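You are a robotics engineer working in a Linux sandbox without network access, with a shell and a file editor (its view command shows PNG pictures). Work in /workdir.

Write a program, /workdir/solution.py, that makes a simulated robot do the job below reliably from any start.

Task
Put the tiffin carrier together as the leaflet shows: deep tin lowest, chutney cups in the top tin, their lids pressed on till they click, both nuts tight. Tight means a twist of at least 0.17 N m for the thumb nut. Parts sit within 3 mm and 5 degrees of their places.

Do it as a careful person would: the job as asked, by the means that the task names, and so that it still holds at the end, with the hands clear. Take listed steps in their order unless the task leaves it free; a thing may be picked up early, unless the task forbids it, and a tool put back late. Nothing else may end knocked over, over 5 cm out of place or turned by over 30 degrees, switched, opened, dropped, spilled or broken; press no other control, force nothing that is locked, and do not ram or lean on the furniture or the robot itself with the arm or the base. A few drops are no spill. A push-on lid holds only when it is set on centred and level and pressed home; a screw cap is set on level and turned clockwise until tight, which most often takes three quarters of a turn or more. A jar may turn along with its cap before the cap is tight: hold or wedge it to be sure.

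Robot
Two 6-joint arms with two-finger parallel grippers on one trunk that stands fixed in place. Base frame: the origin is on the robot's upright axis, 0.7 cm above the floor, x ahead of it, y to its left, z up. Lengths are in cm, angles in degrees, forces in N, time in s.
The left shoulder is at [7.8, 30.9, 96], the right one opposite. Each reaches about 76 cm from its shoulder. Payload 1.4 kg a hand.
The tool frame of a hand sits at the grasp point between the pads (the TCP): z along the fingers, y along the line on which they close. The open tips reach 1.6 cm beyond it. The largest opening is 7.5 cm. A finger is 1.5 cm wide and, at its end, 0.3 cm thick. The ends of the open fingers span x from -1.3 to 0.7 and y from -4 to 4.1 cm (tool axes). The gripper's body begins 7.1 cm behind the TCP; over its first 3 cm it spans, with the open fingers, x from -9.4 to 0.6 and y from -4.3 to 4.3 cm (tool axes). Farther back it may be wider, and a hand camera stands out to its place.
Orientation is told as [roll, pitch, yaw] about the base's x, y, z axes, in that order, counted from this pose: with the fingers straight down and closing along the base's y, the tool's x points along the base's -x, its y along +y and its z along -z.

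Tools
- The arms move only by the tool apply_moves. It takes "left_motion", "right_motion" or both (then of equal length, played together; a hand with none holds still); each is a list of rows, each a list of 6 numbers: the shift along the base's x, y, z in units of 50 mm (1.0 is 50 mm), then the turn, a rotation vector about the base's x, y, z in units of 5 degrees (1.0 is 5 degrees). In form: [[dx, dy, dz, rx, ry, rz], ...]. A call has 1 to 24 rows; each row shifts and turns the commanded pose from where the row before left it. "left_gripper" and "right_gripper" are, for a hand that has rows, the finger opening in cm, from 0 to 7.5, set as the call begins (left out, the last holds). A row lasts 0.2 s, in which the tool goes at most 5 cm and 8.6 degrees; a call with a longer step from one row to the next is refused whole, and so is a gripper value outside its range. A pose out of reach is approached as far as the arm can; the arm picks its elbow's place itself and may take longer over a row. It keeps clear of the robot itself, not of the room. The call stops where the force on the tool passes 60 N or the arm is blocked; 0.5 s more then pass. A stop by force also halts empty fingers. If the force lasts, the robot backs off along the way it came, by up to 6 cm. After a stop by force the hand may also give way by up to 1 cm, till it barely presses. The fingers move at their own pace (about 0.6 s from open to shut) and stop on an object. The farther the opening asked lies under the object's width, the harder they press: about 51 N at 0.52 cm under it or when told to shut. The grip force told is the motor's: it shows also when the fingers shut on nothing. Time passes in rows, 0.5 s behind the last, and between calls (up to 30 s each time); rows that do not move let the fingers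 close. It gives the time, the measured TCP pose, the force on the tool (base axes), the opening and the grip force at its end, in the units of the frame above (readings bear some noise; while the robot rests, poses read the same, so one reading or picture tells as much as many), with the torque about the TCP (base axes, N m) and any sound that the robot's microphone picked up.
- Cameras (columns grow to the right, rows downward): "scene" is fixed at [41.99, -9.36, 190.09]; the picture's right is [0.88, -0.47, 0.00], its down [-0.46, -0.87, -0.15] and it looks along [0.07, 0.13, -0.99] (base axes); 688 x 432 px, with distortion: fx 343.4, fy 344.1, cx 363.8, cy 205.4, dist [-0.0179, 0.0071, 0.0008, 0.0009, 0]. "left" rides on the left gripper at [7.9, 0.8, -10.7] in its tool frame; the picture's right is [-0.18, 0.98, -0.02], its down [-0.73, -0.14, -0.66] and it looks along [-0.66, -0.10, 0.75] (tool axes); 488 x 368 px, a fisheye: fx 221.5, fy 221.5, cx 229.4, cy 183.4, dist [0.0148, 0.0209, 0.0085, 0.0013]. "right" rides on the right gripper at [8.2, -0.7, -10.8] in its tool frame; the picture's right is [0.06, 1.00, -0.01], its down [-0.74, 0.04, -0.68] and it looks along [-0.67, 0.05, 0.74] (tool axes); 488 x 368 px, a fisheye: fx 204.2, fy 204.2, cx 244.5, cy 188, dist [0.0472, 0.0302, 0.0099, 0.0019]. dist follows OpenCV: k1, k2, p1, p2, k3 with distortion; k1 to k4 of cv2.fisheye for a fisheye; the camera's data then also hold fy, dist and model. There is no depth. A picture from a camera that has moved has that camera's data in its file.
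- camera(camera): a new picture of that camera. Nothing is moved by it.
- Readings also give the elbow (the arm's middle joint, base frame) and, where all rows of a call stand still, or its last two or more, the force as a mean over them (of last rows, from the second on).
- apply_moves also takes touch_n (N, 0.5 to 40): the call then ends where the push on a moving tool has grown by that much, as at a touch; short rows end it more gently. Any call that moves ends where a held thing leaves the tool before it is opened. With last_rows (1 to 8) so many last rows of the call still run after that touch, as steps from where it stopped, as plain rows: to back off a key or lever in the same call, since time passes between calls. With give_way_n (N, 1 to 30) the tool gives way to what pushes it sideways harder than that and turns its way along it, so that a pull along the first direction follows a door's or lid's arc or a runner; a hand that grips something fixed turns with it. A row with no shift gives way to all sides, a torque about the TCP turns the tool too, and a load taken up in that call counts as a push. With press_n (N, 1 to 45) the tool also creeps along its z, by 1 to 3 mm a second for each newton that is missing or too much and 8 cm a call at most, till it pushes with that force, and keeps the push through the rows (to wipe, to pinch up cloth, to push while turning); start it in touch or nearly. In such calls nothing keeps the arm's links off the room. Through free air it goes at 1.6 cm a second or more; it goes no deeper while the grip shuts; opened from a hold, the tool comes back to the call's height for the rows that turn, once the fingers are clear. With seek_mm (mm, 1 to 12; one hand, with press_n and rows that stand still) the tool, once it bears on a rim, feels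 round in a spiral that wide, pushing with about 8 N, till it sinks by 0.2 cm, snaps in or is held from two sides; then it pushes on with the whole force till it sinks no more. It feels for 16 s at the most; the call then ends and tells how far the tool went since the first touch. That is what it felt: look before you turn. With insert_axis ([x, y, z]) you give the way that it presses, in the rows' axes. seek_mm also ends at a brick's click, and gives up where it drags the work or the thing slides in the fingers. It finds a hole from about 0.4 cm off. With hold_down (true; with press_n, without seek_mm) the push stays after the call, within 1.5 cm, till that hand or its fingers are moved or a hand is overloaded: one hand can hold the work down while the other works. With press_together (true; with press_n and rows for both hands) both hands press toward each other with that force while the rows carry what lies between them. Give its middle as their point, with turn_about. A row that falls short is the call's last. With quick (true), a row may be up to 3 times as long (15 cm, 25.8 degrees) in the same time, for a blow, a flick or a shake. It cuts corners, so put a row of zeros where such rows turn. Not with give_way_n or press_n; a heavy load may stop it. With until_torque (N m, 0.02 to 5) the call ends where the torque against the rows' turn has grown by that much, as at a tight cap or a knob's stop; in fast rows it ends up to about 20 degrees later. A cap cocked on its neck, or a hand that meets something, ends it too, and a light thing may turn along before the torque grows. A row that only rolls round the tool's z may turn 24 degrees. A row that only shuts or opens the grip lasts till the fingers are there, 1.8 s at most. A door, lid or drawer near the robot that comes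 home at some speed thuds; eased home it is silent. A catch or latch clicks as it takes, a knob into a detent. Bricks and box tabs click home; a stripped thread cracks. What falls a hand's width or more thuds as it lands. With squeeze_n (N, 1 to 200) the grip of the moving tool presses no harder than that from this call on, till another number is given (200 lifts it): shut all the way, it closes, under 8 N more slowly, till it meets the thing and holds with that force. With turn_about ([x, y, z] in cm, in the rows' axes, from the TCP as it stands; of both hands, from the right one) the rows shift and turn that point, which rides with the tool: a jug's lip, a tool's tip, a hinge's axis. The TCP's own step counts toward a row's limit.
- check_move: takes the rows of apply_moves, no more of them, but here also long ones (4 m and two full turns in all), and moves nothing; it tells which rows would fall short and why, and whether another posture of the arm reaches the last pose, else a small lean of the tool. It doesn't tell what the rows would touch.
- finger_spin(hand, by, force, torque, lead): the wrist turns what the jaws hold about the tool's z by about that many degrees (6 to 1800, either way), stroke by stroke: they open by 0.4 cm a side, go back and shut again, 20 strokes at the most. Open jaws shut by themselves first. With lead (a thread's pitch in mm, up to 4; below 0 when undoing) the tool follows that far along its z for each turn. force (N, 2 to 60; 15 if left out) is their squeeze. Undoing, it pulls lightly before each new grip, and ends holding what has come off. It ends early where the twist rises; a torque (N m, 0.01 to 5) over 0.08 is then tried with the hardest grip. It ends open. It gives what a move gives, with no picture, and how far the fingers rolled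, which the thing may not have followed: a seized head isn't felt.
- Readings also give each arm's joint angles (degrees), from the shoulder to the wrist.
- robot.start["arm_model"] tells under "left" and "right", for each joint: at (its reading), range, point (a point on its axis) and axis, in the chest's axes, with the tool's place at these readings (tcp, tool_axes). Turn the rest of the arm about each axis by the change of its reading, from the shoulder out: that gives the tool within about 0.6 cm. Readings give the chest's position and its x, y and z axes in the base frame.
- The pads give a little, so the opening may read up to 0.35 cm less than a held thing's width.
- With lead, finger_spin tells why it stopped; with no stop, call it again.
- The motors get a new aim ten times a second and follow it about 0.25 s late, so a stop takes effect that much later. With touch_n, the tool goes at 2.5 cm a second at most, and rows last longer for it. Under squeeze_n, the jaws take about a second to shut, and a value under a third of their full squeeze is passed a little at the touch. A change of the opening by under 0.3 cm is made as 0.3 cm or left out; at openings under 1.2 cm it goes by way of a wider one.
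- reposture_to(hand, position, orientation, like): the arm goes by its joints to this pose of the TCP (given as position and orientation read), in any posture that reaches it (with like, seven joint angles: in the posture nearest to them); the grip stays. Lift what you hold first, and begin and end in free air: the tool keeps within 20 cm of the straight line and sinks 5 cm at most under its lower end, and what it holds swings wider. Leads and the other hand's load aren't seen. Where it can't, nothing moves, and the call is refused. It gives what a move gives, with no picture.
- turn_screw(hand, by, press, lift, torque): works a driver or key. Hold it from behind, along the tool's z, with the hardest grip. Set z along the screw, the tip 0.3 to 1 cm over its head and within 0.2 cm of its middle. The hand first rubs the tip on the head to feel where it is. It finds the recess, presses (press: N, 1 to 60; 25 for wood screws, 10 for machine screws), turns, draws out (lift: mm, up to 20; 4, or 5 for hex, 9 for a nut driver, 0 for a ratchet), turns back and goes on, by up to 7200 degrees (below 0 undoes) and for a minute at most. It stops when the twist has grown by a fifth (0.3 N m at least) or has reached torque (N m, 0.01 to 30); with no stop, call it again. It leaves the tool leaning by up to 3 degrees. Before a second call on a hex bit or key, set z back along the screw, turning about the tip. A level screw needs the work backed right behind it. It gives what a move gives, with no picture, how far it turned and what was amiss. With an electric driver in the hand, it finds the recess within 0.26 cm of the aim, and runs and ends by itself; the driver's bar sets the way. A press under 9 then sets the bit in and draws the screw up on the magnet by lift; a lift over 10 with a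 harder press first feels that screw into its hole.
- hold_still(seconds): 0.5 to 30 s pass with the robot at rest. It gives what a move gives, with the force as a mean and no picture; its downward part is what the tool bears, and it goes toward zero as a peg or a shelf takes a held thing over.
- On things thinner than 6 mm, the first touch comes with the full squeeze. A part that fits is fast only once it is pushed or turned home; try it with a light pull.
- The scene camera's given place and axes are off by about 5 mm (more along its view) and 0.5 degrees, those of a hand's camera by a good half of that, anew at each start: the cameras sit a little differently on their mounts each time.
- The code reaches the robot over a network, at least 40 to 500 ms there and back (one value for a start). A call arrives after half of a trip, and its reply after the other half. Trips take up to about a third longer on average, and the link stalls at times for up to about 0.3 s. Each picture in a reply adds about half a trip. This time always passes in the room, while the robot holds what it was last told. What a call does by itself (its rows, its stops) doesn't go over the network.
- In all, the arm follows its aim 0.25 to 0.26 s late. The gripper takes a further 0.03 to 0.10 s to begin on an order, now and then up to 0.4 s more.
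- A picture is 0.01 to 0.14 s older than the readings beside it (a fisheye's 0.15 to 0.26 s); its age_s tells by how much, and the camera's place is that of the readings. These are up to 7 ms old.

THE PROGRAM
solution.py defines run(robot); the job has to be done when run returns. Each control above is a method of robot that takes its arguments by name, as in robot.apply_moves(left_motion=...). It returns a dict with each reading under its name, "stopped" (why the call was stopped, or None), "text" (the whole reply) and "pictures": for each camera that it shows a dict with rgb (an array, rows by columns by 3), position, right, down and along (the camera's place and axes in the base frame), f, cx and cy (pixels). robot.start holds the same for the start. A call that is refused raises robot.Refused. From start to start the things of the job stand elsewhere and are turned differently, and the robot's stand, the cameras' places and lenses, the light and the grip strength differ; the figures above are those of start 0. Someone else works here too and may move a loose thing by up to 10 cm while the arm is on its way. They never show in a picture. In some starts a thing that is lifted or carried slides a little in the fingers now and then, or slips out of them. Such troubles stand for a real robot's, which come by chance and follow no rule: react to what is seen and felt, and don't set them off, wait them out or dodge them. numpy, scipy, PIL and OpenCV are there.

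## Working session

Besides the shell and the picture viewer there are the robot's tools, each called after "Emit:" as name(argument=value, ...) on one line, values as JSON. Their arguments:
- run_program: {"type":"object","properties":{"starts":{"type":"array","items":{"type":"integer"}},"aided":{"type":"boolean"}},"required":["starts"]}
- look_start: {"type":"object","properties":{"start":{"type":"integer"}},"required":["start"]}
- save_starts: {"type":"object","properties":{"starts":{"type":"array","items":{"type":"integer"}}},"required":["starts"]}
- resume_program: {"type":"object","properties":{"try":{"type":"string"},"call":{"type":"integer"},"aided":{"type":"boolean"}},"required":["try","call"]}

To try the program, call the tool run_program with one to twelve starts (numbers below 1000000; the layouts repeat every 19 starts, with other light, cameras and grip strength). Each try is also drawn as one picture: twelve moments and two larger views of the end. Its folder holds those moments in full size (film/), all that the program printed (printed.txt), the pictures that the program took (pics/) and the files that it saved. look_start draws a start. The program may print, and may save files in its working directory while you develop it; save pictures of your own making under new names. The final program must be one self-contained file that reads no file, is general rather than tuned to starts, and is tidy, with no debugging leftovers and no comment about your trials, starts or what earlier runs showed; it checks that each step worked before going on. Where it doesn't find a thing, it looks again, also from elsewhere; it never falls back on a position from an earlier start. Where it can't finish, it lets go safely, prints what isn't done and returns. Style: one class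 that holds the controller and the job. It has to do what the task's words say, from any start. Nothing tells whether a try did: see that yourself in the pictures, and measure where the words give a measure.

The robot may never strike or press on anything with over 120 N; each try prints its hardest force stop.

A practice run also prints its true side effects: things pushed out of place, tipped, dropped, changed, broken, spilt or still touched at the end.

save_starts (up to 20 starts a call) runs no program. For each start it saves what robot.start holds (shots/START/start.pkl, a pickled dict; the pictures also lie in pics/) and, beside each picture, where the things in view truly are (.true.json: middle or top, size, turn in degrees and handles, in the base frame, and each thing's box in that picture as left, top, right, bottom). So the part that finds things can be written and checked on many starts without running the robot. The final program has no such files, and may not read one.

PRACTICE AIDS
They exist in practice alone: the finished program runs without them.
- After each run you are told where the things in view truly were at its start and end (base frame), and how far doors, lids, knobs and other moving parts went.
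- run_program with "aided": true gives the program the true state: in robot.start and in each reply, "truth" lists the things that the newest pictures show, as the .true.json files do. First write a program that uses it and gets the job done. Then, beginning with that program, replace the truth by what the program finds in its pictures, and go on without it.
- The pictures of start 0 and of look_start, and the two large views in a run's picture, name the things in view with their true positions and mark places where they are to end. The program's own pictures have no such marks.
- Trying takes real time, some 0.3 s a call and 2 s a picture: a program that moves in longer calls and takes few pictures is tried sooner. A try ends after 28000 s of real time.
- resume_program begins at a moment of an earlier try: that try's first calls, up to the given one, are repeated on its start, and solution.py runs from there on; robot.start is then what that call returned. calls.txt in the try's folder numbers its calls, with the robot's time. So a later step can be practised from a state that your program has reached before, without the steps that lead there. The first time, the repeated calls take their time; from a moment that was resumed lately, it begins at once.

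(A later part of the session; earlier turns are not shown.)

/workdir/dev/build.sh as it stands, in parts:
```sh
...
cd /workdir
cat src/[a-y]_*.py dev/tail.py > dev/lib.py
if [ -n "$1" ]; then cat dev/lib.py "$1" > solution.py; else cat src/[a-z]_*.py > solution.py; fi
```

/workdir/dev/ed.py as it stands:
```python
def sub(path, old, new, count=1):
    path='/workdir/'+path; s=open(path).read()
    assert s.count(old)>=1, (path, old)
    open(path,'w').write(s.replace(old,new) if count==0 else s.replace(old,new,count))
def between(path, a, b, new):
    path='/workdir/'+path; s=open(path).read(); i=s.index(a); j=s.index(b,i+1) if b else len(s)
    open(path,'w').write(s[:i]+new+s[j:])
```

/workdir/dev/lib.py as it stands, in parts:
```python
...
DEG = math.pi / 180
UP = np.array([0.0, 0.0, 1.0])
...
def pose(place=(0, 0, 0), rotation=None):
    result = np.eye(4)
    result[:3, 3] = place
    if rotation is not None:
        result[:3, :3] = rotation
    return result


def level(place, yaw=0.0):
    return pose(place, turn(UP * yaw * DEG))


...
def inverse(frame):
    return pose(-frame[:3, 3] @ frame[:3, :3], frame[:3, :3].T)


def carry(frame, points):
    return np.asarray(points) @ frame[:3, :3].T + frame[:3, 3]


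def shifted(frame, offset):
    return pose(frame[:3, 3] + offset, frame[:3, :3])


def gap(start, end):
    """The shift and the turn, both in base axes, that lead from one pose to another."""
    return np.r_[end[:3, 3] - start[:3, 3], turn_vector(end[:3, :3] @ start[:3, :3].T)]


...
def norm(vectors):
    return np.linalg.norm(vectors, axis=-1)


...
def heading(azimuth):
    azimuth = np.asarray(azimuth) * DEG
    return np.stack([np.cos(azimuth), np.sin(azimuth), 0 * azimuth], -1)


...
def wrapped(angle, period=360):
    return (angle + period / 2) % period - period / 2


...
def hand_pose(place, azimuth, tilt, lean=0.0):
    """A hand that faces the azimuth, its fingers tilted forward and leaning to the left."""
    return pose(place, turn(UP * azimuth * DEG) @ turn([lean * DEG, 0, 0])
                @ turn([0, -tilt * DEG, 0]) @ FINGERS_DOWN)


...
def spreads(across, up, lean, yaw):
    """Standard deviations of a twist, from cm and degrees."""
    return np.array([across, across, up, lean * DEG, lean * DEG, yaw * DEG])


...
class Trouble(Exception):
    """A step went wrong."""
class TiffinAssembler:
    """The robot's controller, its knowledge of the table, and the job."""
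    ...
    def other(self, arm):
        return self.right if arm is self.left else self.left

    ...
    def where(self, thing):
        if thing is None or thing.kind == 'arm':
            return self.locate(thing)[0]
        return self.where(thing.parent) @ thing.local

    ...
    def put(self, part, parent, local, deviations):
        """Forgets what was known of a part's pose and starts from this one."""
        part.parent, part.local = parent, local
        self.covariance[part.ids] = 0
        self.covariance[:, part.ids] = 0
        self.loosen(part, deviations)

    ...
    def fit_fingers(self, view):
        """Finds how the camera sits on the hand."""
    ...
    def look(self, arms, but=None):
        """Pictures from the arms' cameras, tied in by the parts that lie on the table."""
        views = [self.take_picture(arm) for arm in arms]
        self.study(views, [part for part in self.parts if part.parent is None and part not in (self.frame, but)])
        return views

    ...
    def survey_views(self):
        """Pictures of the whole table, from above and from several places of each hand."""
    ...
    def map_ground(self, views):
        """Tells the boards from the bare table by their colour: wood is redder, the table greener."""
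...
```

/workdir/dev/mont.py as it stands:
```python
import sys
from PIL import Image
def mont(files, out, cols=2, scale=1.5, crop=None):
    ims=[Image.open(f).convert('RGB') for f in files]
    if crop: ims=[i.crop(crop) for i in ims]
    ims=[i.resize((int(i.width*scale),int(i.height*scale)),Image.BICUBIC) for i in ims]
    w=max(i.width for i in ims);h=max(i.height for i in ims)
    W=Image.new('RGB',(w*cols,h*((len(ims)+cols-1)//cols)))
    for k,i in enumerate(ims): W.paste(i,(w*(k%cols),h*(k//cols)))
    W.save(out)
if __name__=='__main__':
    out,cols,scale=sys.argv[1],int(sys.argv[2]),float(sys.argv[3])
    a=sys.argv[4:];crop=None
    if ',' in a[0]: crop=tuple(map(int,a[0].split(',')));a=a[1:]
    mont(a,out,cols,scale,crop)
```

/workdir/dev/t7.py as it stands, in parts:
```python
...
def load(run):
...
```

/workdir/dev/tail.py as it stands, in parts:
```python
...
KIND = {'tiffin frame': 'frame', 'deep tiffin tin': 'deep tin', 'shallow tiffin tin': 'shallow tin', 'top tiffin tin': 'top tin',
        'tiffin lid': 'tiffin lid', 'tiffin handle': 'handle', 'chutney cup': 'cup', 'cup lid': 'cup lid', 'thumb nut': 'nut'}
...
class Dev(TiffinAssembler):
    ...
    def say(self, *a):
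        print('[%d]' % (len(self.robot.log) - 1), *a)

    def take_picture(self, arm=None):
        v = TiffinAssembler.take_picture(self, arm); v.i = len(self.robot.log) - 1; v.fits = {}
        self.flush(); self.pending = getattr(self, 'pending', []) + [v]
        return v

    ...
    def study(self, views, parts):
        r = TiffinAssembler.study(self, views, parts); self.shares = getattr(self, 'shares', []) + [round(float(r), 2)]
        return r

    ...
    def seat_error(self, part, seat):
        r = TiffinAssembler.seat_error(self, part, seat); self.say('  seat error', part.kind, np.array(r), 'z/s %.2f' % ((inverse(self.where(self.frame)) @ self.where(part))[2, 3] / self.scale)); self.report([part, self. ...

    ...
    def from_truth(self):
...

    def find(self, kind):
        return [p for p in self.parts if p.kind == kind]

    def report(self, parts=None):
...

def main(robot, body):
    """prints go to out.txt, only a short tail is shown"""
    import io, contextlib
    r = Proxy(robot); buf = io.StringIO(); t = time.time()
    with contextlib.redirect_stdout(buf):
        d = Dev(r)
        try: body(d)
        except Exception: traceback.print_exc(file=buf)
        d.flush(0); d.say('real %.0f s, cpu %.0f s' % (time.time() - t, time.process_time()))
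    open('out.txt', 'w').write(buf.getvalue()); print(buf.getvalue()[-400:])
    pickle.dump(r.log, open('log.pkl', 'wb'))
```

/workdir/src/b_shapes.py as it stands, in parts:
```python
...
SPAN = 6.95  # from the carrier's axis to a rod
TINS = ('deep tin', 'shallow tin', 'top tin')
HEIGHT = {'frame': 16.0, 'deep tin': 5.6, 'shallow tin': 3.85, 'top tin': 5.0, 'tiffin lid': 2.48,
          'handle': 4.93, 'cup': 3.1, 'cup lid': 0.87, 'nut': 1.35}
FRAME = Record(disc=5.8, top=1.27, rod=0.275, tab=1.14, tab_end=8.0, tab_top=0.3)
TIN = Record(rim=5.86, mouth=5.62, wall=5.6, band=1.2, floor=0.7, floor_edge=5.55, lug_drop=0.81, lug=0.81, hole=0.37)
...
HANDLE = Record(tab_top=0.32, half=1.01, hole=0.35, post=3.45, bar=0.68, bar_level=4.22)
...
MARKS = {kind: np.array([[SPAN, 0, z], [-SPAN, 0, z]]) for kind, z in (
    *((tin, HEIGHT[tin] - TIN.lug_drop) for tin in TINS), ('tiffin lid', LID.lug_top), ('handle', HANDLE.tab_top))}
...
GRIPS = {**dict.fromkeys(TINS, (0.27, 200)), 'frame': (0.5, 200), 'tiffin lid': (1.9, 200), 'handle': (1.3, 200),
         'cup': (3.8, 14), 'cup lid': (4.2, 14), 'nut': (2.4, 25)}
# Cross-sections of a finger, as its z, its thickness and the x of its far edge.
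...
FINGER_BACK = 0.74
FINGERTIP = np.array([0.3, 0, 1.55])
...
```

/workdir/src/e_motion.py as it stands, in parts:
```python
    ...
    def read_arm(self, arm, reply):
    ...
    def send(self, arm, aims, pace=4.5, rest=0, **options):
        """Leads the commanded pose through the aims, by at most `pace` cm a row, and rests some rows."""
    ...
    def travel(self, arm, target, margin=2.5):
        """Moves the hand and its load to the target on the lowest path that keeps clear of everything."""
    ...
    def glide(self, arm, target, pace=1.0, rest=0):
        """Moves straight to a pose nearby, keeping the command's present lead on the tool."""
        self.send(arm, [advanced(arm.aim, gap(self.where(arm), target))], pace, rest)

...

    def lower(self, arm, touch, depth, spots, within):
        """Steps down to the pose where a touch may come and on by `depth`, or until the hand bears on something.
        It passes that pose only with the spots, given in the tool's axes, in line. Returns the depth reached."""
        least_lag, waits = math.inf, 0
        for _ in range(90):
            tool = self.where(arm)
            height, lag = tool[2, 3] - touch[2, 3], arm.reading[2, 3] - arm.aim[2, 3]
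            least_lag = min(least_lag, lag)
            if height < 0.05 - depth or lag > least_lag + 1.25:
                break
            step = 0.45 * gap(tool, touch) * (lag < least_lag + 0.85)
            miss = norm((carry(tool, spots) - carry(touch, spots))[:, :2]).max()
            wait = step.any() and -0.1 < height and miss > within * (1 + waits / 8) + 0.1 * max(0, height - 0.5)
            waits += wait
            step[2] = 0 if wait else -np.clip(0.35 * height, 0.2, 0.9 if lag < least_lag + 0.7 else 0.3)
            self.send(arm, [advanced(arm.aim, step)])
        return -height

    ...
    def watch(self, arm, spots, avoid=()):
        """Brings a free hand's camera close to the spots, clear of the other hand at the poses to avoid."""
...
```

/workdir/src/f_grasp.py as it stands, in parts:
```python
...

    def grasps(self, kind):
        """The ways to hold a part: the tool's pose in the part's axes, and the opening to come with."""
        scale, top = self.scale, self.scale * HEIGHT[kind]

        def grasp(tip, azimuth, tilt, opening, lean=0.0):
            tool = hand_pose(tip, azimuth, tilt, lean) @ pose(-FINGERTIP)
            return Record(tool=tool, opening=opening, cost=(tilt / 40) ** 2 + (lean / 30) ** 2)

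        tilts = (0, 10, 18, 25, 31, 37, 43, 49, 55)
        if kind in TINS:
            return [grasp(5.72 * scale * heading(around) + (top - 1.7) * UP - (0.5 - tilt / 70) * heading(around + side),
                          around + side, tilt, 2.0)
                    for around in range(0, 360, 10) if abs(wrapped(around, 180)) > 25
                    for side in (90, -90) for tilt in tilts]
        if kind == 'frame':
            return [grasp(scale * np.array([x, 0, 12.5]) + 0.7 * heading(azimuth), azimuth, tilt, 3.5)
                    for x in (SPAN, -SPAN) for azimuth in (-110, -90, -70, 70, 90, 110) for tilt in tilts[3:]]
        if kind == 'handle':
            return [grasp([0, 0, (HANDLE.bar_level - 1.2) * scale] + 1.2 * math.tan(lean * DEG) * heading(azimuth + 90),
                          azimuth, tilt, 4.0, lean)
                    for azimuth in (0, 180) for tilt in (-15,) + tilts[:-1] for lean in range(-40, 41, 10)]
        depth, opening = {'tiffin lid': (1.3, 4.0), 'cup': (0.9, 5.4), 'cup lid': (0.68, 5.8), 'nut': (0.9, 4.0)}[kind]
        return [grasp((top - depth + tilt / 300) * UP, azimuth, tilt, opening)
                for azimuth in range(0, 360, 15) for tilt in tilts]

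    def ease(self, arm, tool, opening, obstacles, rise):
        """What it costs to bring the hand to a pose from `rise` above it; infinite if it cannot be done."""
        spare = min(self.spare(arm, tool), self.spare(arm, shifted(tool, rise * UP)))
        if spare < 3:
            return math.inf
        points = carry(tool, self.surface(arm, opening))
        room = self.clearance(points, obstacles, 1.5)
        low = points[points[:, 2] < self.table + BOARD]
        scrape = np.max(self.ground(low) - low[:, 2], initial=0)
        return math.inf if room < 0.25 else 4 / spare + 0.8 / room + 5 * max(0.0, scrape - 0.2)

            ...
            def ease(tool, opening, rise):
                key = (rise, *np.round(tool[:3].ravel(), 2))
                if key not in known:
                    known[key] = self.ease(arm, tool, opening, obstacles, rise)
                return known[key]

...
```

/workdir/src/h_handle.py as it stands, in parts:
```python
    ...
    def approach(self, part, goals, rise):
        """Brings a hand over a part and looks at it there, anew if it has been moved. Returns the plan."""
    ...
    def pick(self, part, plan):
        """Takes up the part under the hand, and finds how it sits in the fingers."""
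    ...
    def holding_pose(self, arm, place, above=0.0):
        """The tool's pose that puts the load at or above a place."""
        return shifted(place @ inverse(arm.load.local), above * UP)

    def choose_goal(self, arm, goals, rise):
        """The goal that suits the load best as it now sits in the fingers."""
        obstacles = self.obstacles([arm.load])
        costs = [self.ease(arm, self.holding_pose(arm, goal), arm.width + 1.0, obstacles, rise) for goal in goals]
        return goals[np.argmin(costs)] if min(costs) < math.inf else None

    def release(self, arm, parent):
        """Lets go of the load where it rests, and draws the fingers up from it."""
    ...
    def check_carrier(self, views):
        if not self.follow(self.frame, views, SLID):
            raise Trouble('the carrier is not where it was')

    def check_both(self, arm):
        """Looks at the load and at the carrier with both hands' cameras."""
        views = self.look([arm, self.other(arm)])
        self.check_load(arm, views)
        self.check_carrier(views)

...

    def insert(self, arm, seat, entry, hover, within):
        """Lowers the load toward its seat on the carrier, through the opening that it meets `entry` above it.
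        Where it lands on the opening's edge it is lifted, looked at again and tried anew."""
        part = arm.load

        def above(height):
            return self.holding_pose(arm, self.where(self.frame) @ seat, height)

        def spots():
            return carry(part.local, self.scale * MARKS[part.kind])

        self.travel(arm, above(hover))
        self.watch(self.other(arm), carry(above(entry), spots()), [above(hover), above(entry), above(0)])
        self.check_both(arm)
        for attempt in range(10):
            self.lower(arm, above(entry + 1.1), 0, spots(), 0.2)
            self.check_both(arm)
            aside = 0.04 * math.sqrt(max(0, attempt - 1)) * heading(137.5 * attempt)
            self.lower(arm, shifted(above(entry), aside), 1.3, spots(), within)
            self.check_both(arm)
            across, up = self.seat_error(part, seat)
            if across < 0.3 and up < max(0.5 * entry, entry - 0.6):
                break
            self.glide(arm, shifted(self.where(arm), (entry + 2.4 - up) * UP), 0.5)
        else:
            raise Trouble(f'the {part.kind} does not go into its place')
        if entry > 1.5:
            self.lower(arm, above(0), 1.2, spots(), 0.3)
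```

```bash
cd /workdir/dev && python3 - <<'E'
from ed import *
# grasps
between('src/f_grasp.py','    def grasps(self, kind):','    def ease(','''    def grasps(self, kind):
        """The ways to hold a part: the tool's pose in the part's axes, and the opening to come with."""
        scale, top = self.scale, self.scale * HEIGHT[kind]

        def grasp(tip, azimuth, tilt, opening, lean=0.0):
            # A tilted finger reaches deepest with its near corner.
            lowest = np.array([min(FINGER_BACK, 0.1 + tilt / 45), 0, FINGERTIP[2]])
            tool = hand_pose(tip, azimuth, tilt, lean) @ pose(-lowest)
            return Record(tool=tool, opening=opening, cost=(tilt / 40) ** 2 + (lean / 30) ** 2)

        tilts = (0, 10, 18, 25, 31, 37, 43, 49, 54)
        if kind in TINS:
            return [grasp(5.72 * scale * heading(around) + (top - 1.9) * UP - (0.6 - tilt / 90) * heading(around + side),
                          around + side, tilt, 2.0)
                    for around in range(0, 360, 10) if abs(wrapped(around, 180)) > 25
                    for side in (90, -90) for tilt in tilts]
        if kind == 'cup':
            return [grasp(1.87 * scale * heading(azimuth + side) + (top - 1.1) * UP, azimuth, tilt, 1.7)
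                    for azimuth in range(0, 360, 15) for side in (90, -90) for tilt in tilts]
        if kind == 'frame':
            return [grasp(scale * np.array([x, 0, 12.5]) + 0.4 * heading(azimuth), azimuth, tilt, 3.5)
                    for x in (SPAN, -SPAN) for azimuth in (-110, -90, -70, 70, 90, 110) for tilt in tilts[3:]]
        if kind == 'handle':
            return [grasp([0, 0, (HANDLE.bar_level - 1.3) * scale] + 1.3 * math.tan(lean * DEG) * heading(azimuth + 90),
                          azimuth, tilt, 4.0, lean)
                    for azimuth in (0, 180) for tilt in (-15,) + tilts[:-1] for lean in range(-40, 41, 10)]
        depth, opening = {'tiffin lid': (1.3, 4.0), 'cup lid': (0.65, 5.4), 'nut': (0.9, 4.0)}[kind]
        return [grasp((top - depth) * UP, azimuth, tilt, opening) for azimuth in range(0, 360, 15) for tilt in tilts]

''')
sub('src/b_shapes.py',"'cup': (3.8, 14), 'cup lid'","'cup': (0.2, 15), 'cup lid'")
sub('src/b_shapes.py',"FRAME = Record(disc","""# How high each part sits on the finished carrier.
STACK = {'deep tin': 1.05, 'shallow tin': 6.25, 'top tin': 9.7, 'tiffin lid': 14.4, 'handle': 15.2, 'nut': 15.5}
FRAME = Record(disc""")
sub('src/e_motion.py',"""            step = 0.45 * gap(tool, touch) * (lag < least_lag + 0.85)
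            miss = norm((carry(tool, spots) - carry(touch, spots))[:, :2]).max()
            wait = step.any() and""","""            miss = norm((carry(tool, spots) - carry(touch, spots))[:, :2]).max()
            step = 0.45 * gap(tool, touch) * (lag < least_lag + 0.85) * max(0.0, 1 - play * (height < guided) / miss)
            wait = step.any() and""")
sub('src/e_motion.py',"def lower(self, arm, touch, depth, spots, within):","def lower(self, arm, touch, depth, spots, within, guided=-0.2, play=0.12):")
between('src/h_handle.py','    def insert(self',None,'''    def insert(self, arm, seat, entry, hover, within):
        """Lowers the load to its seat on the carrier, through the opening that it meets `entry` above the seat.
        Wherever it catches on the way it is lifted, looked at again and tried anew."""
        part = arm.load

        def above(height):
            return self.holding_pose(arm, self.where(self.frame) @ seat, height)

        def spots():
            return carry(part.local, self.scale * MARKS[part.kind])

        self.travel(arm, above(hover))
        self.watch(self.other(arm), carry(above(entry), spots()), [above(hover), above(entry), above(0)])
        self.check_both(arm)
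        catch = entry
        for attempt in range(14):
            if catch == entry:
                self.lower(arm, above(entry + 1.1), 0, spots(), 0.2)
                self.check_both(arm)
            aside = 0.04 * math.sqrt(max(0, attempt - 1)) * heading(137.5 * attempt)
            if self.lower(arm, shifted(above(catch), aside), 2.4, spots(), within) > 2.3:
                self.lower(arm, above(0), 1.5, spots(), 0.3, guided=entry)
            self.check_both(arm)
            across, up = self.seat_error(part, seat)
            if across < 0.3 and up < min(0.35, 0.6 * entry):
                return
            catch = up if across < 0.3 and up < entry - 0.9 else entry
            self.glide(arm, shifted(self.where(arm), (catch + (2.4 if catch == entry else 1.7) - up) * UP), 0.5)
        raise Trouble(f'the {part.kind} does not go into its place')
''')
sub('dev/tail.py',"""    def lower(self, arm, touch, depth, spots, within):
        n = len(self.robot.log); r = TiffinAssembler.lower(self, arm, touch, depth, spots, within)""","""    def checkpoint(self, name):
        self.send(self.left, [], rest=1)
        state = {k: v for k, v in vars(self).items() if k not in ('robot', 'pending')}
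        pickle.dump(state, open('cp_%s.pkl' % name, 'wb')); self.say('CHECKPOINT', name)

    def lower(self, arm, touch, depth, spots, within, **k):
        n = len(self.robot.log); r = TiffinAssembler.lower(self, arm, touch, depth, spots, within, **k)""")
sub('dev/tail.py',"def main(robot, body):","def main(robot, body, checkpoint=None):")
sub('dev/tail.py',"        d = Dev(r)\n","""        if checkpoint:
            d = Dev.__new__(Dev); vars(d).update(pickle.load(open('/workdir/runs/%s.pkl' % checkpoint, 'rb'))); d.robot = r
            for a in d.arms: d.say('resumed', a.name, np.array(r.start[a.name + '_position']) - a.reading[:3, 3]); d.read_arm(a, r.start)
        else: d = Dev(r)
""")
sub('dev/tail.py',"    def find(self, kind):","""    def find_again(self, part):
        self.take_picture()
        others = [self.where(p)[:3, 3] for p in self.parts if p.kind == part.kind and p is not part]
        ts = [t for t in self.robot.truth if KIND.get(t['name']) == part.kind]
        t = max(ts, key=lambda t: min([norm(o[:2] - t['centre'][:2]) for o in others] + [99]))
        self.say('FIND AGAIN by truth', part.kind, self.where(part)[:3, 3], t)
        self.put(part, None, level([*t['centre'][:2], t['centre'][2] - HEIGHT[part.kind] / 2], t['yaw']), spreads(.3, .3, 3, 2))

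    def find(self, kind):""")
E
cat > x8.py <<'E'


def start(d):
    d.from_truth(); d.table = d.where(d.frame)[2, 3]
    for a in d.arms: d.fit_fingers(d.take_picture(a))
    views = d.survey_views()
    d.study(views, d.parts); d.study(views, d.parts); d.map_ground(views); d.report(); d.say('scale', d.scale)
    cv2.imwrite('wood.png', (128 + 127 * d.wood[::-1, ::-1]).astype(np.uint8))


def fetch(d, part, seats, rise):
    plan = d.approach(part, [d.where(d.frame) @ s for s in seats], rise)
    d.pick(part, plan); d.report([part])
    goal = d.choose_goal(plan.arm, [d.where(d.frame) @ s for s in seats], rise)
    return plan.arm, inverse(d.where(d.frame)) @ goal


def thread(d, kind):
    part = d.find(kind)[0]; s = d.scale; z = STACK[kind]
    arm, seat = fetch(d, part, [level([0, 0, z * s], y) for y in (0, 180)], 17.5 - z)
    d.insert(arm, seat, (16 - z - MARKS[kind][0, 2] + .2) * s, (16 - z) * s + 2.2, .07)
    d.release(arm, d.frame); d.check_carrier(d.look(d.arms)); d.seat_error(part, seat)
    d.checkpoint(kind.replace(' ', ''))


def body(d):
    start(d)
    for kind in TINS: thread(d, kind)
    for kind in ('tiffin lid', 'handle'): thread(d, kind)


def run(robot):
    main(robot, body)
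E
cd .. && dev/build.sh dev/x8.py && python3 -c "import solution"
```

```text
(no output)
```

Emit:
run_program(starts=[4,17,10], aided=true)

```text
start 4: the program ran to its end; ended at 474 s after 416 calls; force stops 0; side effects: tf lid is still touched; picture: runs/011_start4/film.png
truly, at the start (base frame, cm): tiffin frame middle [48.8, -5.3, 81.9], turned -118.0 degrees; deep tiffin tin middle [42.3, 38.6, 77.5], turned 100.0 degrees; shallow tiffin tin middle [54.7, 21.3, 76.7], turned -39.0 degrees; top tiffin tin middle [41.9, 19.0, 77.3], turned 99.0 degrees; tiffin lid middle [67.5, 40.3, 75.7], turned 73.0 degrees; tiffin handle middle [59.7, -35.2, 77.2], turned -93.0 degrees; chutney cup middle [39.0, 3.6, 75.6], turned -124.0 degrees; chutney cup middle [43.2, -22.1, 76.3], turned -152.0 degrees; chutney cup middle [34.6, -5.7, 75.6], turned 100.0 degrees; cup lid middle [34.6, -16.0, 74.5], turned 165.0 degrees; cup lid middle [48.9, -26.9, 75.3], turned -1.0 degrees; cup lid middle [44.3, -37.4, 75.3], turned 66.0 degrees; thumb nut middle [60.5, -18.7, 75.5], turned 107.0 degrees; thumb nut middle [36.4, -38.5, 75.1], turned -39.0 degrees; cup board middle [49.9, -28.0, 74.4], turned -95.0 degrees; tin board middle [50.2, 28.2, 74.4], turned -95.0 degrees
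truly, at the end (base frame, cm): tiffin frame middle [48.7, -5.3, 81.9], turned -118.0 degrees; deep tiffin tin middle [48.8, -5.4, 77.7], turned 62.0 degrees; shallow tiffin tin middle [48.8, -5.4, 82.0], turned -118.0 degrees; top tiffin tin middle [48.8, -5.4, 85.9], turned 62.0 degrees; tiffin lid middle [48.7, -5.4, 89.0], turned 63.0 degrees; tiffin handle middle [59.7, -35.2, 77.2], turned -93.0 degrees; chutney cup middle [39.0, 3.6, 75.6], turned -124.0 degrees; chutney cup middle [43.2, -22.1, 76.3], turned -152.0 degrees; chutney cup middle [34.6, -5.7, 75.6], turned 100.0 degrees; cup lid middle [34.6, -16.0, 74.5], turned 165.0 degrees; cup lid middle [48.9, -26.9, 75.3], turned -1.0 degrees; cup lid middle [44.3, -37.4, 75.3], turned 66.0 degrees; thumb nut middle [60.5, -18.7, 75.5], turned 107.0 degrees; thumb nut middle [36.4, -38.5, 75.1], turned -39.0 degrees; cup board middle [49.9, -28.0, 74.4], turned -95.0 degrees; tin board middle [50.2, 28.2, 74.4], turned -95.0 degrees
^^^^^^^^^^^^^^^^^
  File "solution.py", line 1252, in insert
    self.check_both(arm)
    ~~~~~~~~~~~~~~~^^^^^
  File "solution.py", line 1222, in check_both
    self.check_carrier(views)
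    ~~~~~~~~~~~~~~~~~~^^^^^^^
  File "solution.py", line 1216, in check_carrier
    raise Trouble('the carrier is not where it was')
<run_path>.Trouble: the carrier is not where it was
[416] real 509 s, cpu 23 s

start 17: the program ran to its end; ended at 604 s after 532 calls; force stops 0; side effects: tf handle is still touched; picture: runs/011_start17/film.png
truly, at the start (base frame, cm): tiffin frame middle [60.0, 0.5, 82.4], turned -79.0 degrees; deep tiffin tin middle [44.5, 20.0, 78.2], turned 14.0 degrees; shallow tiffin tin middle [44.8, 35.5, 77.4], turned 178.0 degrees; top tiffin tin middle [62.9, 18.8, 78.0], turned -44.0 degrees; tiffin lid middle [60.6, 35.1, 76.7], turned 133.0 degrees; tiffin handle middle [63.3, -19.8, 77.8], turned 75.0 degrees; chutney cup middle [48.9, -15.0, 76.9], turned -99.0 degrees; chutney cup middle [39.4, -23.6, 76.2], turned -19.0 degrees; chutney cup middle [45.0, -34.9, 76.2], turned -61.0 degrees; cup lid middle [41.4, -3.7, 75.1], turned 61.0 degrees; cup lid middle [54.6, -22.3, 75.8], turned -58.0 degrees; cup lid middle [43.8, -11.5, 75.6], turned 132.0 degrees; thumb nut middle [50.9, -43.6, 75.3], turned -174.0 degrees; thumb nut middle [58.2, -12.9, 76.1], turned 9.0 degrees; tin board middle [54.6, 26.7, 75.1], turned -89.0 degrees; cup board middle [55.7, -21.6, 75.1], turned -88.0 degrees
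truly, at the end (base frame, cm): tiffin frame middle [59.8, 0.5, 82.4], turned -77.0 degrees; deep tiffin tin middle [59.9, 0.4, 78.3], turned -77.0 degrees; shallow tiffin tin middle [59.8, 0.4, 82.5], turned 103.0 degrees; top tiffin tin middle [59.8, 0.4, 86.4], turned -77.0 degrees; tiffin lid middle [59.7, 0.5, 89.5], turned 103.0 degrees; tiffin handle middle [64.6, -19.8, 77.8], turned 74.0 degrees; chutney cup middle [48.9, -15.0, 76.9], turned -99.0 degrees; chutney cup middle [39.4, -23.6, 76.2], turned -19.0 degrees; chutney cup middle [45.0, -34.9, 76.2], turned -61.0 degrees; cup lid middle [41.4, -3.7, 75.1], turned 61.0 degrees; cup lid middle [54.6, -22.3, 75.8], turned -58.0 degrees; cup lid middle [43.8, -11.5, 75.6], turned 132.0 degrees; thumb nut middle [50.9, -43.6, 75.3], turned -174.0 degrees; thumb nut middle [58.2, -12.9, 76.1], turned 9.0 degrees; cup board middle [55.7, -21.6, 75.1], turned -88.0 degrees; yellow t-shirt middle [100.7, -3.7, 77.9], its own corners (two of the hem, then the upper outer ends) [[92.8, -4.3, 74.8], [100.0, -3.3, 74.8], [105.9, -13.4, 74.8], [95.1, 3.9, 74.8]], the middle of its top edge [109.2, -5.7, 75.2], 21% lying open

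                ~~~~~^^^^^^^^^^^^^^^^^^^^^^^^^^^^^^^^^^^^^^^^^^^^^^^^^^^^^^^^^^^^^^^^
  File "solution.py", line 1406, in fetch
    d.pick(part, plan); d.report([part])
    ~~~~~~^^^^^^^^^^^^
  File "solution.py", line 1166, in pick
    raise Trouble(f'the fingers do not get down around the {part.kind}')
<run_path>.Trouble: the fingers do not get down around the handle
[532] real 599 s, cpu 27 s

start 10: the program ran to its end; ended at 405 s after 426 calls; force stops 0; side effects: tf handle is still touched; picture: runs/011_start10/film.png
truly, at the start (base frame, cm): tiffin frame middle [55.7, -0.4, 81.6], turned -103.0 degrees; deep tiffin tin middle [44.7, 32.2, 77.4], turned -3.0 degrees; shallow tiffin tin middle [42.6, 18.3, 76.5], turned 150.0 degrees; top tiffin tin middle [60.2, 18.3, 77.1], turned -45.0 degrees; tiffin lid middle [60.1, 34.5, 75.9], turned 144.0 degrees; tiffin handle middle [62.8, -26.8, 77.1], turned 88.0 degrees; chutney cup middle [44.0, -34.9, 76.2], turned -105.0 degrees; chutney cup middle [41.6, 4.8, 75.4], turned 60.0 degrees; chutney cup middle [37.8, -30.8, 75.4], turned 80.0 degrees; cup lid middle [53.0, -14.8, 75.1], turned -52.0 degrees; cup lid middle [51.0, -26.6, 75.1], turned 67.0 degrees; cup lid middle [41.3, -7.3, 74.3], turned -71.0 degrees; thumb nut middle [56.8, -39.1, 74.6], turned 124.0 degrees; thumb nut middle [64.4, -7.7, 74.6], turned 17.0 degrees; cup board middle [53.5, -24.0, 74.3], turned -87.0 degrees; tin board middle [52.8, 25.7, 74.3], turned -90.0 degrees
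truly, at the end (base frame, cm): tiffin frame middle [56.2, -0.8, 81.6], turned -101.0 degrees; deep tiffin tin middle [56.2, -0.8, 77.5], turned -101.0 degrees; shallow tiffin tin middle [56.2, -0.8, 81.7], turned 79.0 degrees; top tiffin tin middle [56.2, -0.9, 85.6], turned -101.0 degrees; tiffin lid middle [56.2, -0.9, 88.6], turned 79.0 degrees; tiffin handle middle [62.8, -26.8, 80.2], turned 88.0 degrees; chutney cup middle [44.0, -34.9, 76.2], turned -105.0 degrees; chutney cup middle [41.6, 4.8, 75.4], turned 60.0 degrees; chutney cup middle [37.8, -30.8, 75.4], turned 80.0 degrees; cup lid middle [53.0, -14.8, 75.1], turned -52.0 degrees; cup lid middle [51.0, -26.6, 75.1], turned 67.0 degrees; cup lid middle [41.3, -7.3, 74.3], turned -71.0 degrees; thumb nut middle [56.8, -39.1, 74.6], turned 124.0 degrees; cup board middle [53.5, -24.0, 74.3], turned -87.0 degrees; checked cloth middle [97.4, -46.5, 75.6], its own corners [[97.0, -37.1, 74.0], [100.5, -46.6, 74.2], [101.2, -61.4, 74.0], [92.7, -43.9, 74.1]], 26% lying open; yellow t-shirt middle [99.0, -4.9, 77.1], its own corners (two of the hem, then the upper outer ends) [[91.1, -5.6, 74.1], [98.3, -4.5, 74.1], [104.2, -14.6, 74.0], [93.3, 2.6, 74.0]], the middle of its top edge [107.5, -6.9, 74.4], 21% lying open
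 d.pick(part, plan); d.report([part])
    ~~~~~~^^^^^^^^^^^^
  File "solution.py", line 1176, in pick
    self.check_load(arm, self.look([arm]))
    ~~~~~~~~~~~~~~~^^^^^^^^^^^^^^^^^^^^^^^
  File "solution.py", line 1180, in check_load
    raise Trouble(f'the {arm.load.kind} is not seen in the {arm.name} hand')
<run_path>.Trouble: the handle is not seen in the right hand
[426] real 392 s, cpu 22 s
```

```bash
cd /workdir/runs && grep -v "true \[" 011_start17/out.txt | cut -c1-150 | head -130 | awk 'NR>1' | grep -v "follow" | head -70; echo; grep -h "seat error\|CHECK\|scale" 011_start4/out.txt 011_start10/out.txt | cut -c1-100
```

```text
[34] plan deep tin left cost 2.5 tilt 43 0.3s
[46]     lower -0.03 of 0.00 in 7 calls miss [-0.08  0.03] lag [0.07 0.05 0.26]
[54]     lower 0.17 of 0.00 in 6 calls miss [-0.01  0.06] lag [0.07 0.01 0.21]
[59]     lower 0.12 of 0.00 in 5 calls miss [ 0.05 -0.04] lag [ 0.15 -0.06  0.27]
[60]   shut 0.36 54.0
[77]     lower 0.00 of 0.00 in 8 calls miss [ 0.   -0.05  0.01 -0.05] lag [-0.32  0.25 -1.02]
[96]     lower -0.17 of 2.40 in 16 calls miss [-0.04 -0.04 -0.07 -0.05] lag [-0.14  0.22  0.02]
[99]   seat error deep tin [ 0.19 10.06] z/s 11.50
[102]     lower -0.02 of 0.00 in 2 calls miss [0.09 0.05 0.04 0.04] lag [-0.18  0.38 -0.87]
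[119]     lower -0.11 of 2.40 in 14 calls miss [ 0.47 -0.21  0.51 -0.2 ] lag [0.13 0.08 0.29]
[122]   seat error deep tin [ 0.55 10.24] z/s 11.62
[123]     lower 0.07 of 0.00 in 0 calls miss [ 0.05 -0.09  0.1  -0.08] lag [-0.27  0.29 -0.93]
[139]     lower -0.16 of 2.40 in 13 calls miss [ 0.25 -0.07  0.28 -0.07] lag [-0.15  0.12  0.01]
[142]   seat error deep tin [ 0.31 10.23] z/s 11.62
[147]     lower 0.23 of 0.00 in 4 calls miss [-0.09 -0.01 -0.03  0.  ] lag [-0.35  0.23 -0.59]
[172]     lower 2.38 of 2.40 in 22 calls miss [ 0.03  0.1  -0.    0.1 ] lag [-0.26  0.08 -0.03]
[191]     lower 0.12 of 1.50 in 19 calls miss [0.11 0.03 0.12 0.03] lag [-0.17  0.09  1.14]
[194]   seat error deep tin [ 0.08 -0.06] z/s 0.96
[200]   seat error deep tin [ 0.15 -0.12] z/s 0.89
[201] CHECKPOINT deeptin
[201] plan shallow tin left cost 2.5 tilt 43 0.2s
[213]     lower 0.03 of 0.00 in 7 calls miss [ 0.01 -0.01] lag [ 0.06 -0.11  0.23]
[221]     lower 0.17 of 0.00 in 6 calls miss [-0.05  0.06] lag [ 0.05 -0.03  0.15]
[226]     lower 0.09 of 0.00 in 5 calls miss [ 0.17 -0.02] lag [0.18 0.01 0.25]
[227]   shut 0.33 54.4
[244]     lower 0.22 of 0.00 in 8 calls miss [-0.03  0.02 -0.07  0.01] lag [-0.31  0.31 -1.13]
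[267]     lower 1.10 of 2.40 in 20 calls miss [ 0.1  -0.03  0.1  -0.03] lag [-0.12  0.21  0.24]
[270]   seat error shallow tin [0.13 5.6 ] z/s 12.05
[295]     lower 2.39 of 2.40 in 24 calls miss [0.03 0.05 0.05 0.05] lag [-0.21  0.33 -0.21]
[309]     lower 0.08 of 1.50 in 14 calls miss [ 0.07 -0.05  0.1  -0.04] lag [-0.15  0.16  1.07]
[312]   seat error shallow tin [0.16 0.11] z/s 6.28
[318]   seat error shallow tin [ 0.08 -0.03] z/s 6.16
[319] CHECKPOINT shallowtin
[319] plan top tin left cost 2.5 tilt 43 0.2s
[333]     lower 0.21 of 0.00 in 9 calls miss [-0.02 -0.  ] lag [ 0.06 -0.09  0.4 ]
[341]     lower -0.01 of 0.00 in 6 calls miss [0.01 0.03] lag [ 0.11 -0.09  0.53]
[346]     lower 0.10 of 0.00 in 5 calls miss [0.04 0.01] lag [ 0.12 -0.13  0.47]
[347]   shut 0.31 54.0
[364]     lower 0.14 of 0.00 in 8 calls miss [-0.07  0.02 -0.06  0.02] lag [-0.32  0.34 -1.11]
[380]     lower 0.20 of 2.40 in 13 calls miss [ 0.26 -0.11  0.25 -0.11] lag [-0.05  0.17  0.14]
[383]   seat error top tin [0.18 2.2 ] z/s 11.91
[388]     lower 0.14 of 0.00 in 4 calls miss [-0.06 -0.04 -0.04 -0.03] lag [-0.31  0.3  -0.35]
[415]     lower 2.27 of 2.40 in 24 calls miss [0.05 0.   0.04 0.  ] lag [-0.25  0.28  0.35]
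[418]   seat error top tin [0.06 0.06] z/s 9.74
[424]   seat error top tin [0.2  0.04] z/s 9.68
[425] CHECKPOINT toptin
[425] plan tiffin lid left cost 2.6 tilt 43 0.1s
[438]     lower 0.05 of 0.00 in 8 calls miss [-0.02  0.03] lag [-0.02  0.01  0.26]
[446]     lower 0.11 of 0.00 in 6 calls miss [-0.13 -0.01] lag [ 0.04 -0.02  0.27]
[452]     lower -0.04 of 0.00 in 6 calls miss [ 0.04 -0.  ] lag [0.16 0.08 0.42]
[453]   shut 1.93 53.8
[468]     lower 0.05 of 0.00 in 6 calls miss [-0.07 -0.01 -0.07 -0.01] lag [-0.23  0.29 -0.85]
[491]     lower 1.25 of 2.40 in 20 calls miss [ 0.08 -0.12  0.08 -0.12] lag [-0.04  0.17  0.37]
[494]   seat error tiffin lid [ 0.14 -0.18] z/s 14.18
[500]   seat error tiffin lid [ 0.12 -0.26] z/s 14.11
[501] CHECKPOINT tiffinlid
[501] plan handle right cost 5.9 tilt 40 0.1s
[518]     lower -0.39 of 0.00 in 12 calls miss [0.41 0.05] lag [0.68 0.27 1.62]
[527]     lower -2.00 of 0.00 in 7 calls miss [ 0.44 -0.01] lag [2.16 0.6  2.92]
[532]     lower -3.17 of 0.00 in 5 calls miss [0.64 0.16] lag [2.95 0.92 4.38]
Traceback (most recent call last):
  File "solution.py", line 1389, in main
    try: body(d)
         ~~~~^^^
  File "solution.py", line 1422, in body
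    for kind in ('tiffin lid', 'handle'): thread(d, kind)
                                          ~~~~~~^^^^^^^^^
  File "solution.py", line 1413, in thread
    arm, seat = fetch(d, part, [level([0, 0, z * s], y) for y in (0, 180)], 17.5 - z)

[34] scale 0.9731372536608079
[123]   seat error deep tin [ 0.13 -0.09] z/s 0.95
[129]   seat error deep tin [ 0.1  -0.09] z/s 0.94
[130] CHECKPOINT deeptin
[218]   seat error shallow tin [ 0.17 -0.09] z/s 6.15
[224]   seat error shallow tin [ 0.11 -0.08] z/s 6.14
[225] CHECKPOINT shallowtin
[292]   seat error top tin [0.14 1.1 ] z/s 10.83
[312]   seat error top tin [0.13 1.1 ] z/s 10.83
[333]   seat error top tin [ 0.14 -0.03] z/s 9.66
[339]   seat error top tin [ 0.22 -0.08] z/s 9.61
[340] CHECKPOINT toptin
[34] scale 0.9556897742004713
[127]   seat error deep tin [0.28 0.12] z/s 1.13
[133]   seat error deep tin [ 0.12 -0.07] z/s 0.97
[134] CHECKPOINT deeptin
[202]   seat error shallow tin [0.2  5.54] z/s 11.94
[237]   seat error shallow tin [0.18 0.07] z/s 6.31
[243]   seat error shallow tin [ 0.13 -0.05] z/s 6.19
[244] CHECKPOINT shallowtin
[316]   seat error top tin [0.12 0.06] z/s 9.75
[322]   seat error top tin [0.08 0.01] z/s 9.70
[323] CHECKPOINT toptin
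[390]   seat error tiffin lid [ 0.11 -0.26] z/s 14.09
[396]   seat error tiffin lid [ 0.36 -0.27] z/s 14.09
[397] CHECKPOINT tiffinlid
```

```bash
cd /workdir/runs && for s in 4 17 10; do grep -B14 Traceback 011_start$s/out.txt | cut -c1-160; done
```

```text
[355]     follow tiffin lid [0.1, 0.63] moved [0.28 0.39 0.35] [ 0.6 -0.3  0.8] 
[361]     lower 0.43 of 0.00 in 6 calls miss [-0.14  0.26] lag [-0.21  0.23 -0.44]
[371]     lower 0.00 of 0.00 in 10 calls miss [0.11 0.03] lag [-0.01  0.07  0.25]
[372]   shut 1.92 59.0
[375]     follow tiffin lid [0.57, 0.56, 0.5] moved [-0.18  0.02 -0.03] [0.  0.5 0.2] 
[375] tiffin lid  true [66.1, 39.9, 77.3] 73.0 8 err [0.55 0.32 0.16] yaw 0.2 tilt 8.0
[382]     follow tiffin lid [0.69, 0.68, 0.67] moved [ 0.06 -0.03 -0.03] [-0.  -0.2 -0.4] 
[382]     follow frame [0.42, 0.47, 0.47] moved [-0.01 -0.06 -0.  ] [-0.  -0.   1.3] 
[390]     lower -0.05 of 0.00 in 8 calls miss [0.17 0.13 0.24 0.09] lag [ 0.04  0.35 -0.06]
[393]     follow tiffin lid [0.64, 0.64, 0.64] moved [ 0.02 -0.01  0.  ] [-0.  -0.  -0.2] 
[393]     follow frame [0.44, 0.45, 0.45] moved [-0.04  0.01 -0.  ] [-0.  -0.   0.1] 
[413]     lower 1.33 of 2.40 in 20 calls miss [ 0.12 -0.11  0.11 -0.11] lag [0.06 0.03 0.93]
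[416]     follow tiffin lid [0.52, 0.5, 0.5] moved [ 0.01 -0.   -0.  ] [ 0.1  0.4 -0.3] 
[416]     follow frame [0.35, 0.35, 0.33] moved [0. 0. 0.] [0. 0. 0.] FAILED
Traceback (most recent call last):
[494]   seat error tiffin lid [ 0.14 -0.18] z/s 14.18
[494] tiffin lid  true [59.9, 0.4, 89.5] 103.0 1 err [ 0.12 -0.07 -0.12] yaw -0.5 tilt 0.5
[494] frame       true [59.8, 0.5, 82.4] -77.0 0 err [ 0.1  -0.1  -0.14] yaw -0.4 tilt 0.2
[500]     follow frame [0.52, 0.54, 0.54] moved [ 0.01  0.01 -0.  ] [ 0. -0.  0.] 
[500]   seat error tiffin lid [ 0.12 -0.26] z/s 14.11
[500] tiffin lid  true [59.7, 0.5, 89.5] 103.0 0 err [ 0.13 -0.09 -0.19] yaw -0.5 tilt 0.1
[500] frame       true [59.8, 0.5, 82.4] -77.0 0 err [ 0.12 -0.09 -0.14] yaw -0.4 tilt 0.2
[501] CHECKPOINT tiffinlid
[501] plan handle right cost 5.9 tilt 40 0.1s
[506]     follow handle [0.71, 0.75] moved [ 0.01  0.02 -0.02] [ 0. -0.  0.] 
[518]     lower -0.39 of 0.00 in 12 calls miss [0.41 0.05] lag [0.68 0.27 1.62]
[520]     follow handle [0.06, 0.72] moved [0.38 0.11 0.23] [-1.9  0.5 -0.8] 
[527]     lower -2.00 of 0.00 in 7 calls miss [ 0.44 -0.01] lag [2.16 0.6  2.92]
[532]     lower -3.17 of 0.00 in 5 calls miss [0.64 0.16] lag [2.95 0.92 4.38]
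Traceback (most recent call last):
[390] frame       true [56.2, -0.8, 81.6] -101.0 0 err [ 0.03  0.13 -0.07] yaw 0.8 tilt 0.0
[396]     follow frame [0.5, 0.46, 0.46] moved [-0.02 -0.05  0.  ] [ 0.  -0.   0.3] 
[396]   seat error tiffin lid [ 0.36 -0.27] z/s 14.09
[396] tiffin lid  true [56.2, -0.9, 88.6] 79.0 0 err [-0.07  0.11 -0.05] yaw -1.4 tilt 1.0
[396] frame       true [56.2, -0.8, 81.6] -101.0 0 err [ 0.01  0.08 -0.06] yaw 1.1 tilt 0.0
[397] CHECKPOINT tiffinlid
[397] plan handle right cost 2.8 tilt 36 0.1s
[402]     follow handle [0.46, 0.54, 0.24] moved [-0.14  0.08  0.28] [-0.7 -0.9 -0.7] 
[407]     lower 0.06 of 0.00 in 5 calls miss [-0.05 -0.07] lag [-0.09 -0.09 -0.38]
[409]     follow handle [0.46, 0.48] moved [-0.04 -0.02  0.06] [-0.3  0.4  0.1] 
[416]     lower 0.30 of 0.00 in 7 calls miss [-0.09  0.  ] lag [-0.03 -0.14  0.09]
[422]     lower 0.10 of 0.00 in 6 calls miss [0.08 0.08] lag [0.15 0.04 0.5 ]
[423]   shut 1.26 54.4
[426]     follow handle [0.05, 0.12, 0.24] moved [0. 0. 0.] [0. 0. 0.] FAILED
Traceback (most recent call last):
```

```bash
cd /workdir/runs && python3 ../dev/mont.py ../v/a.png 2 0.8 011_start4/ov_0415.jpg 011_start4/ov_0416.jpg 011_start17/ov_0506.jpg 011_start17/ov_0520.jpg 011_start10/ov_0409.jpg 011_start10/ov_0426.jpg
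```

```text
(no output)
```

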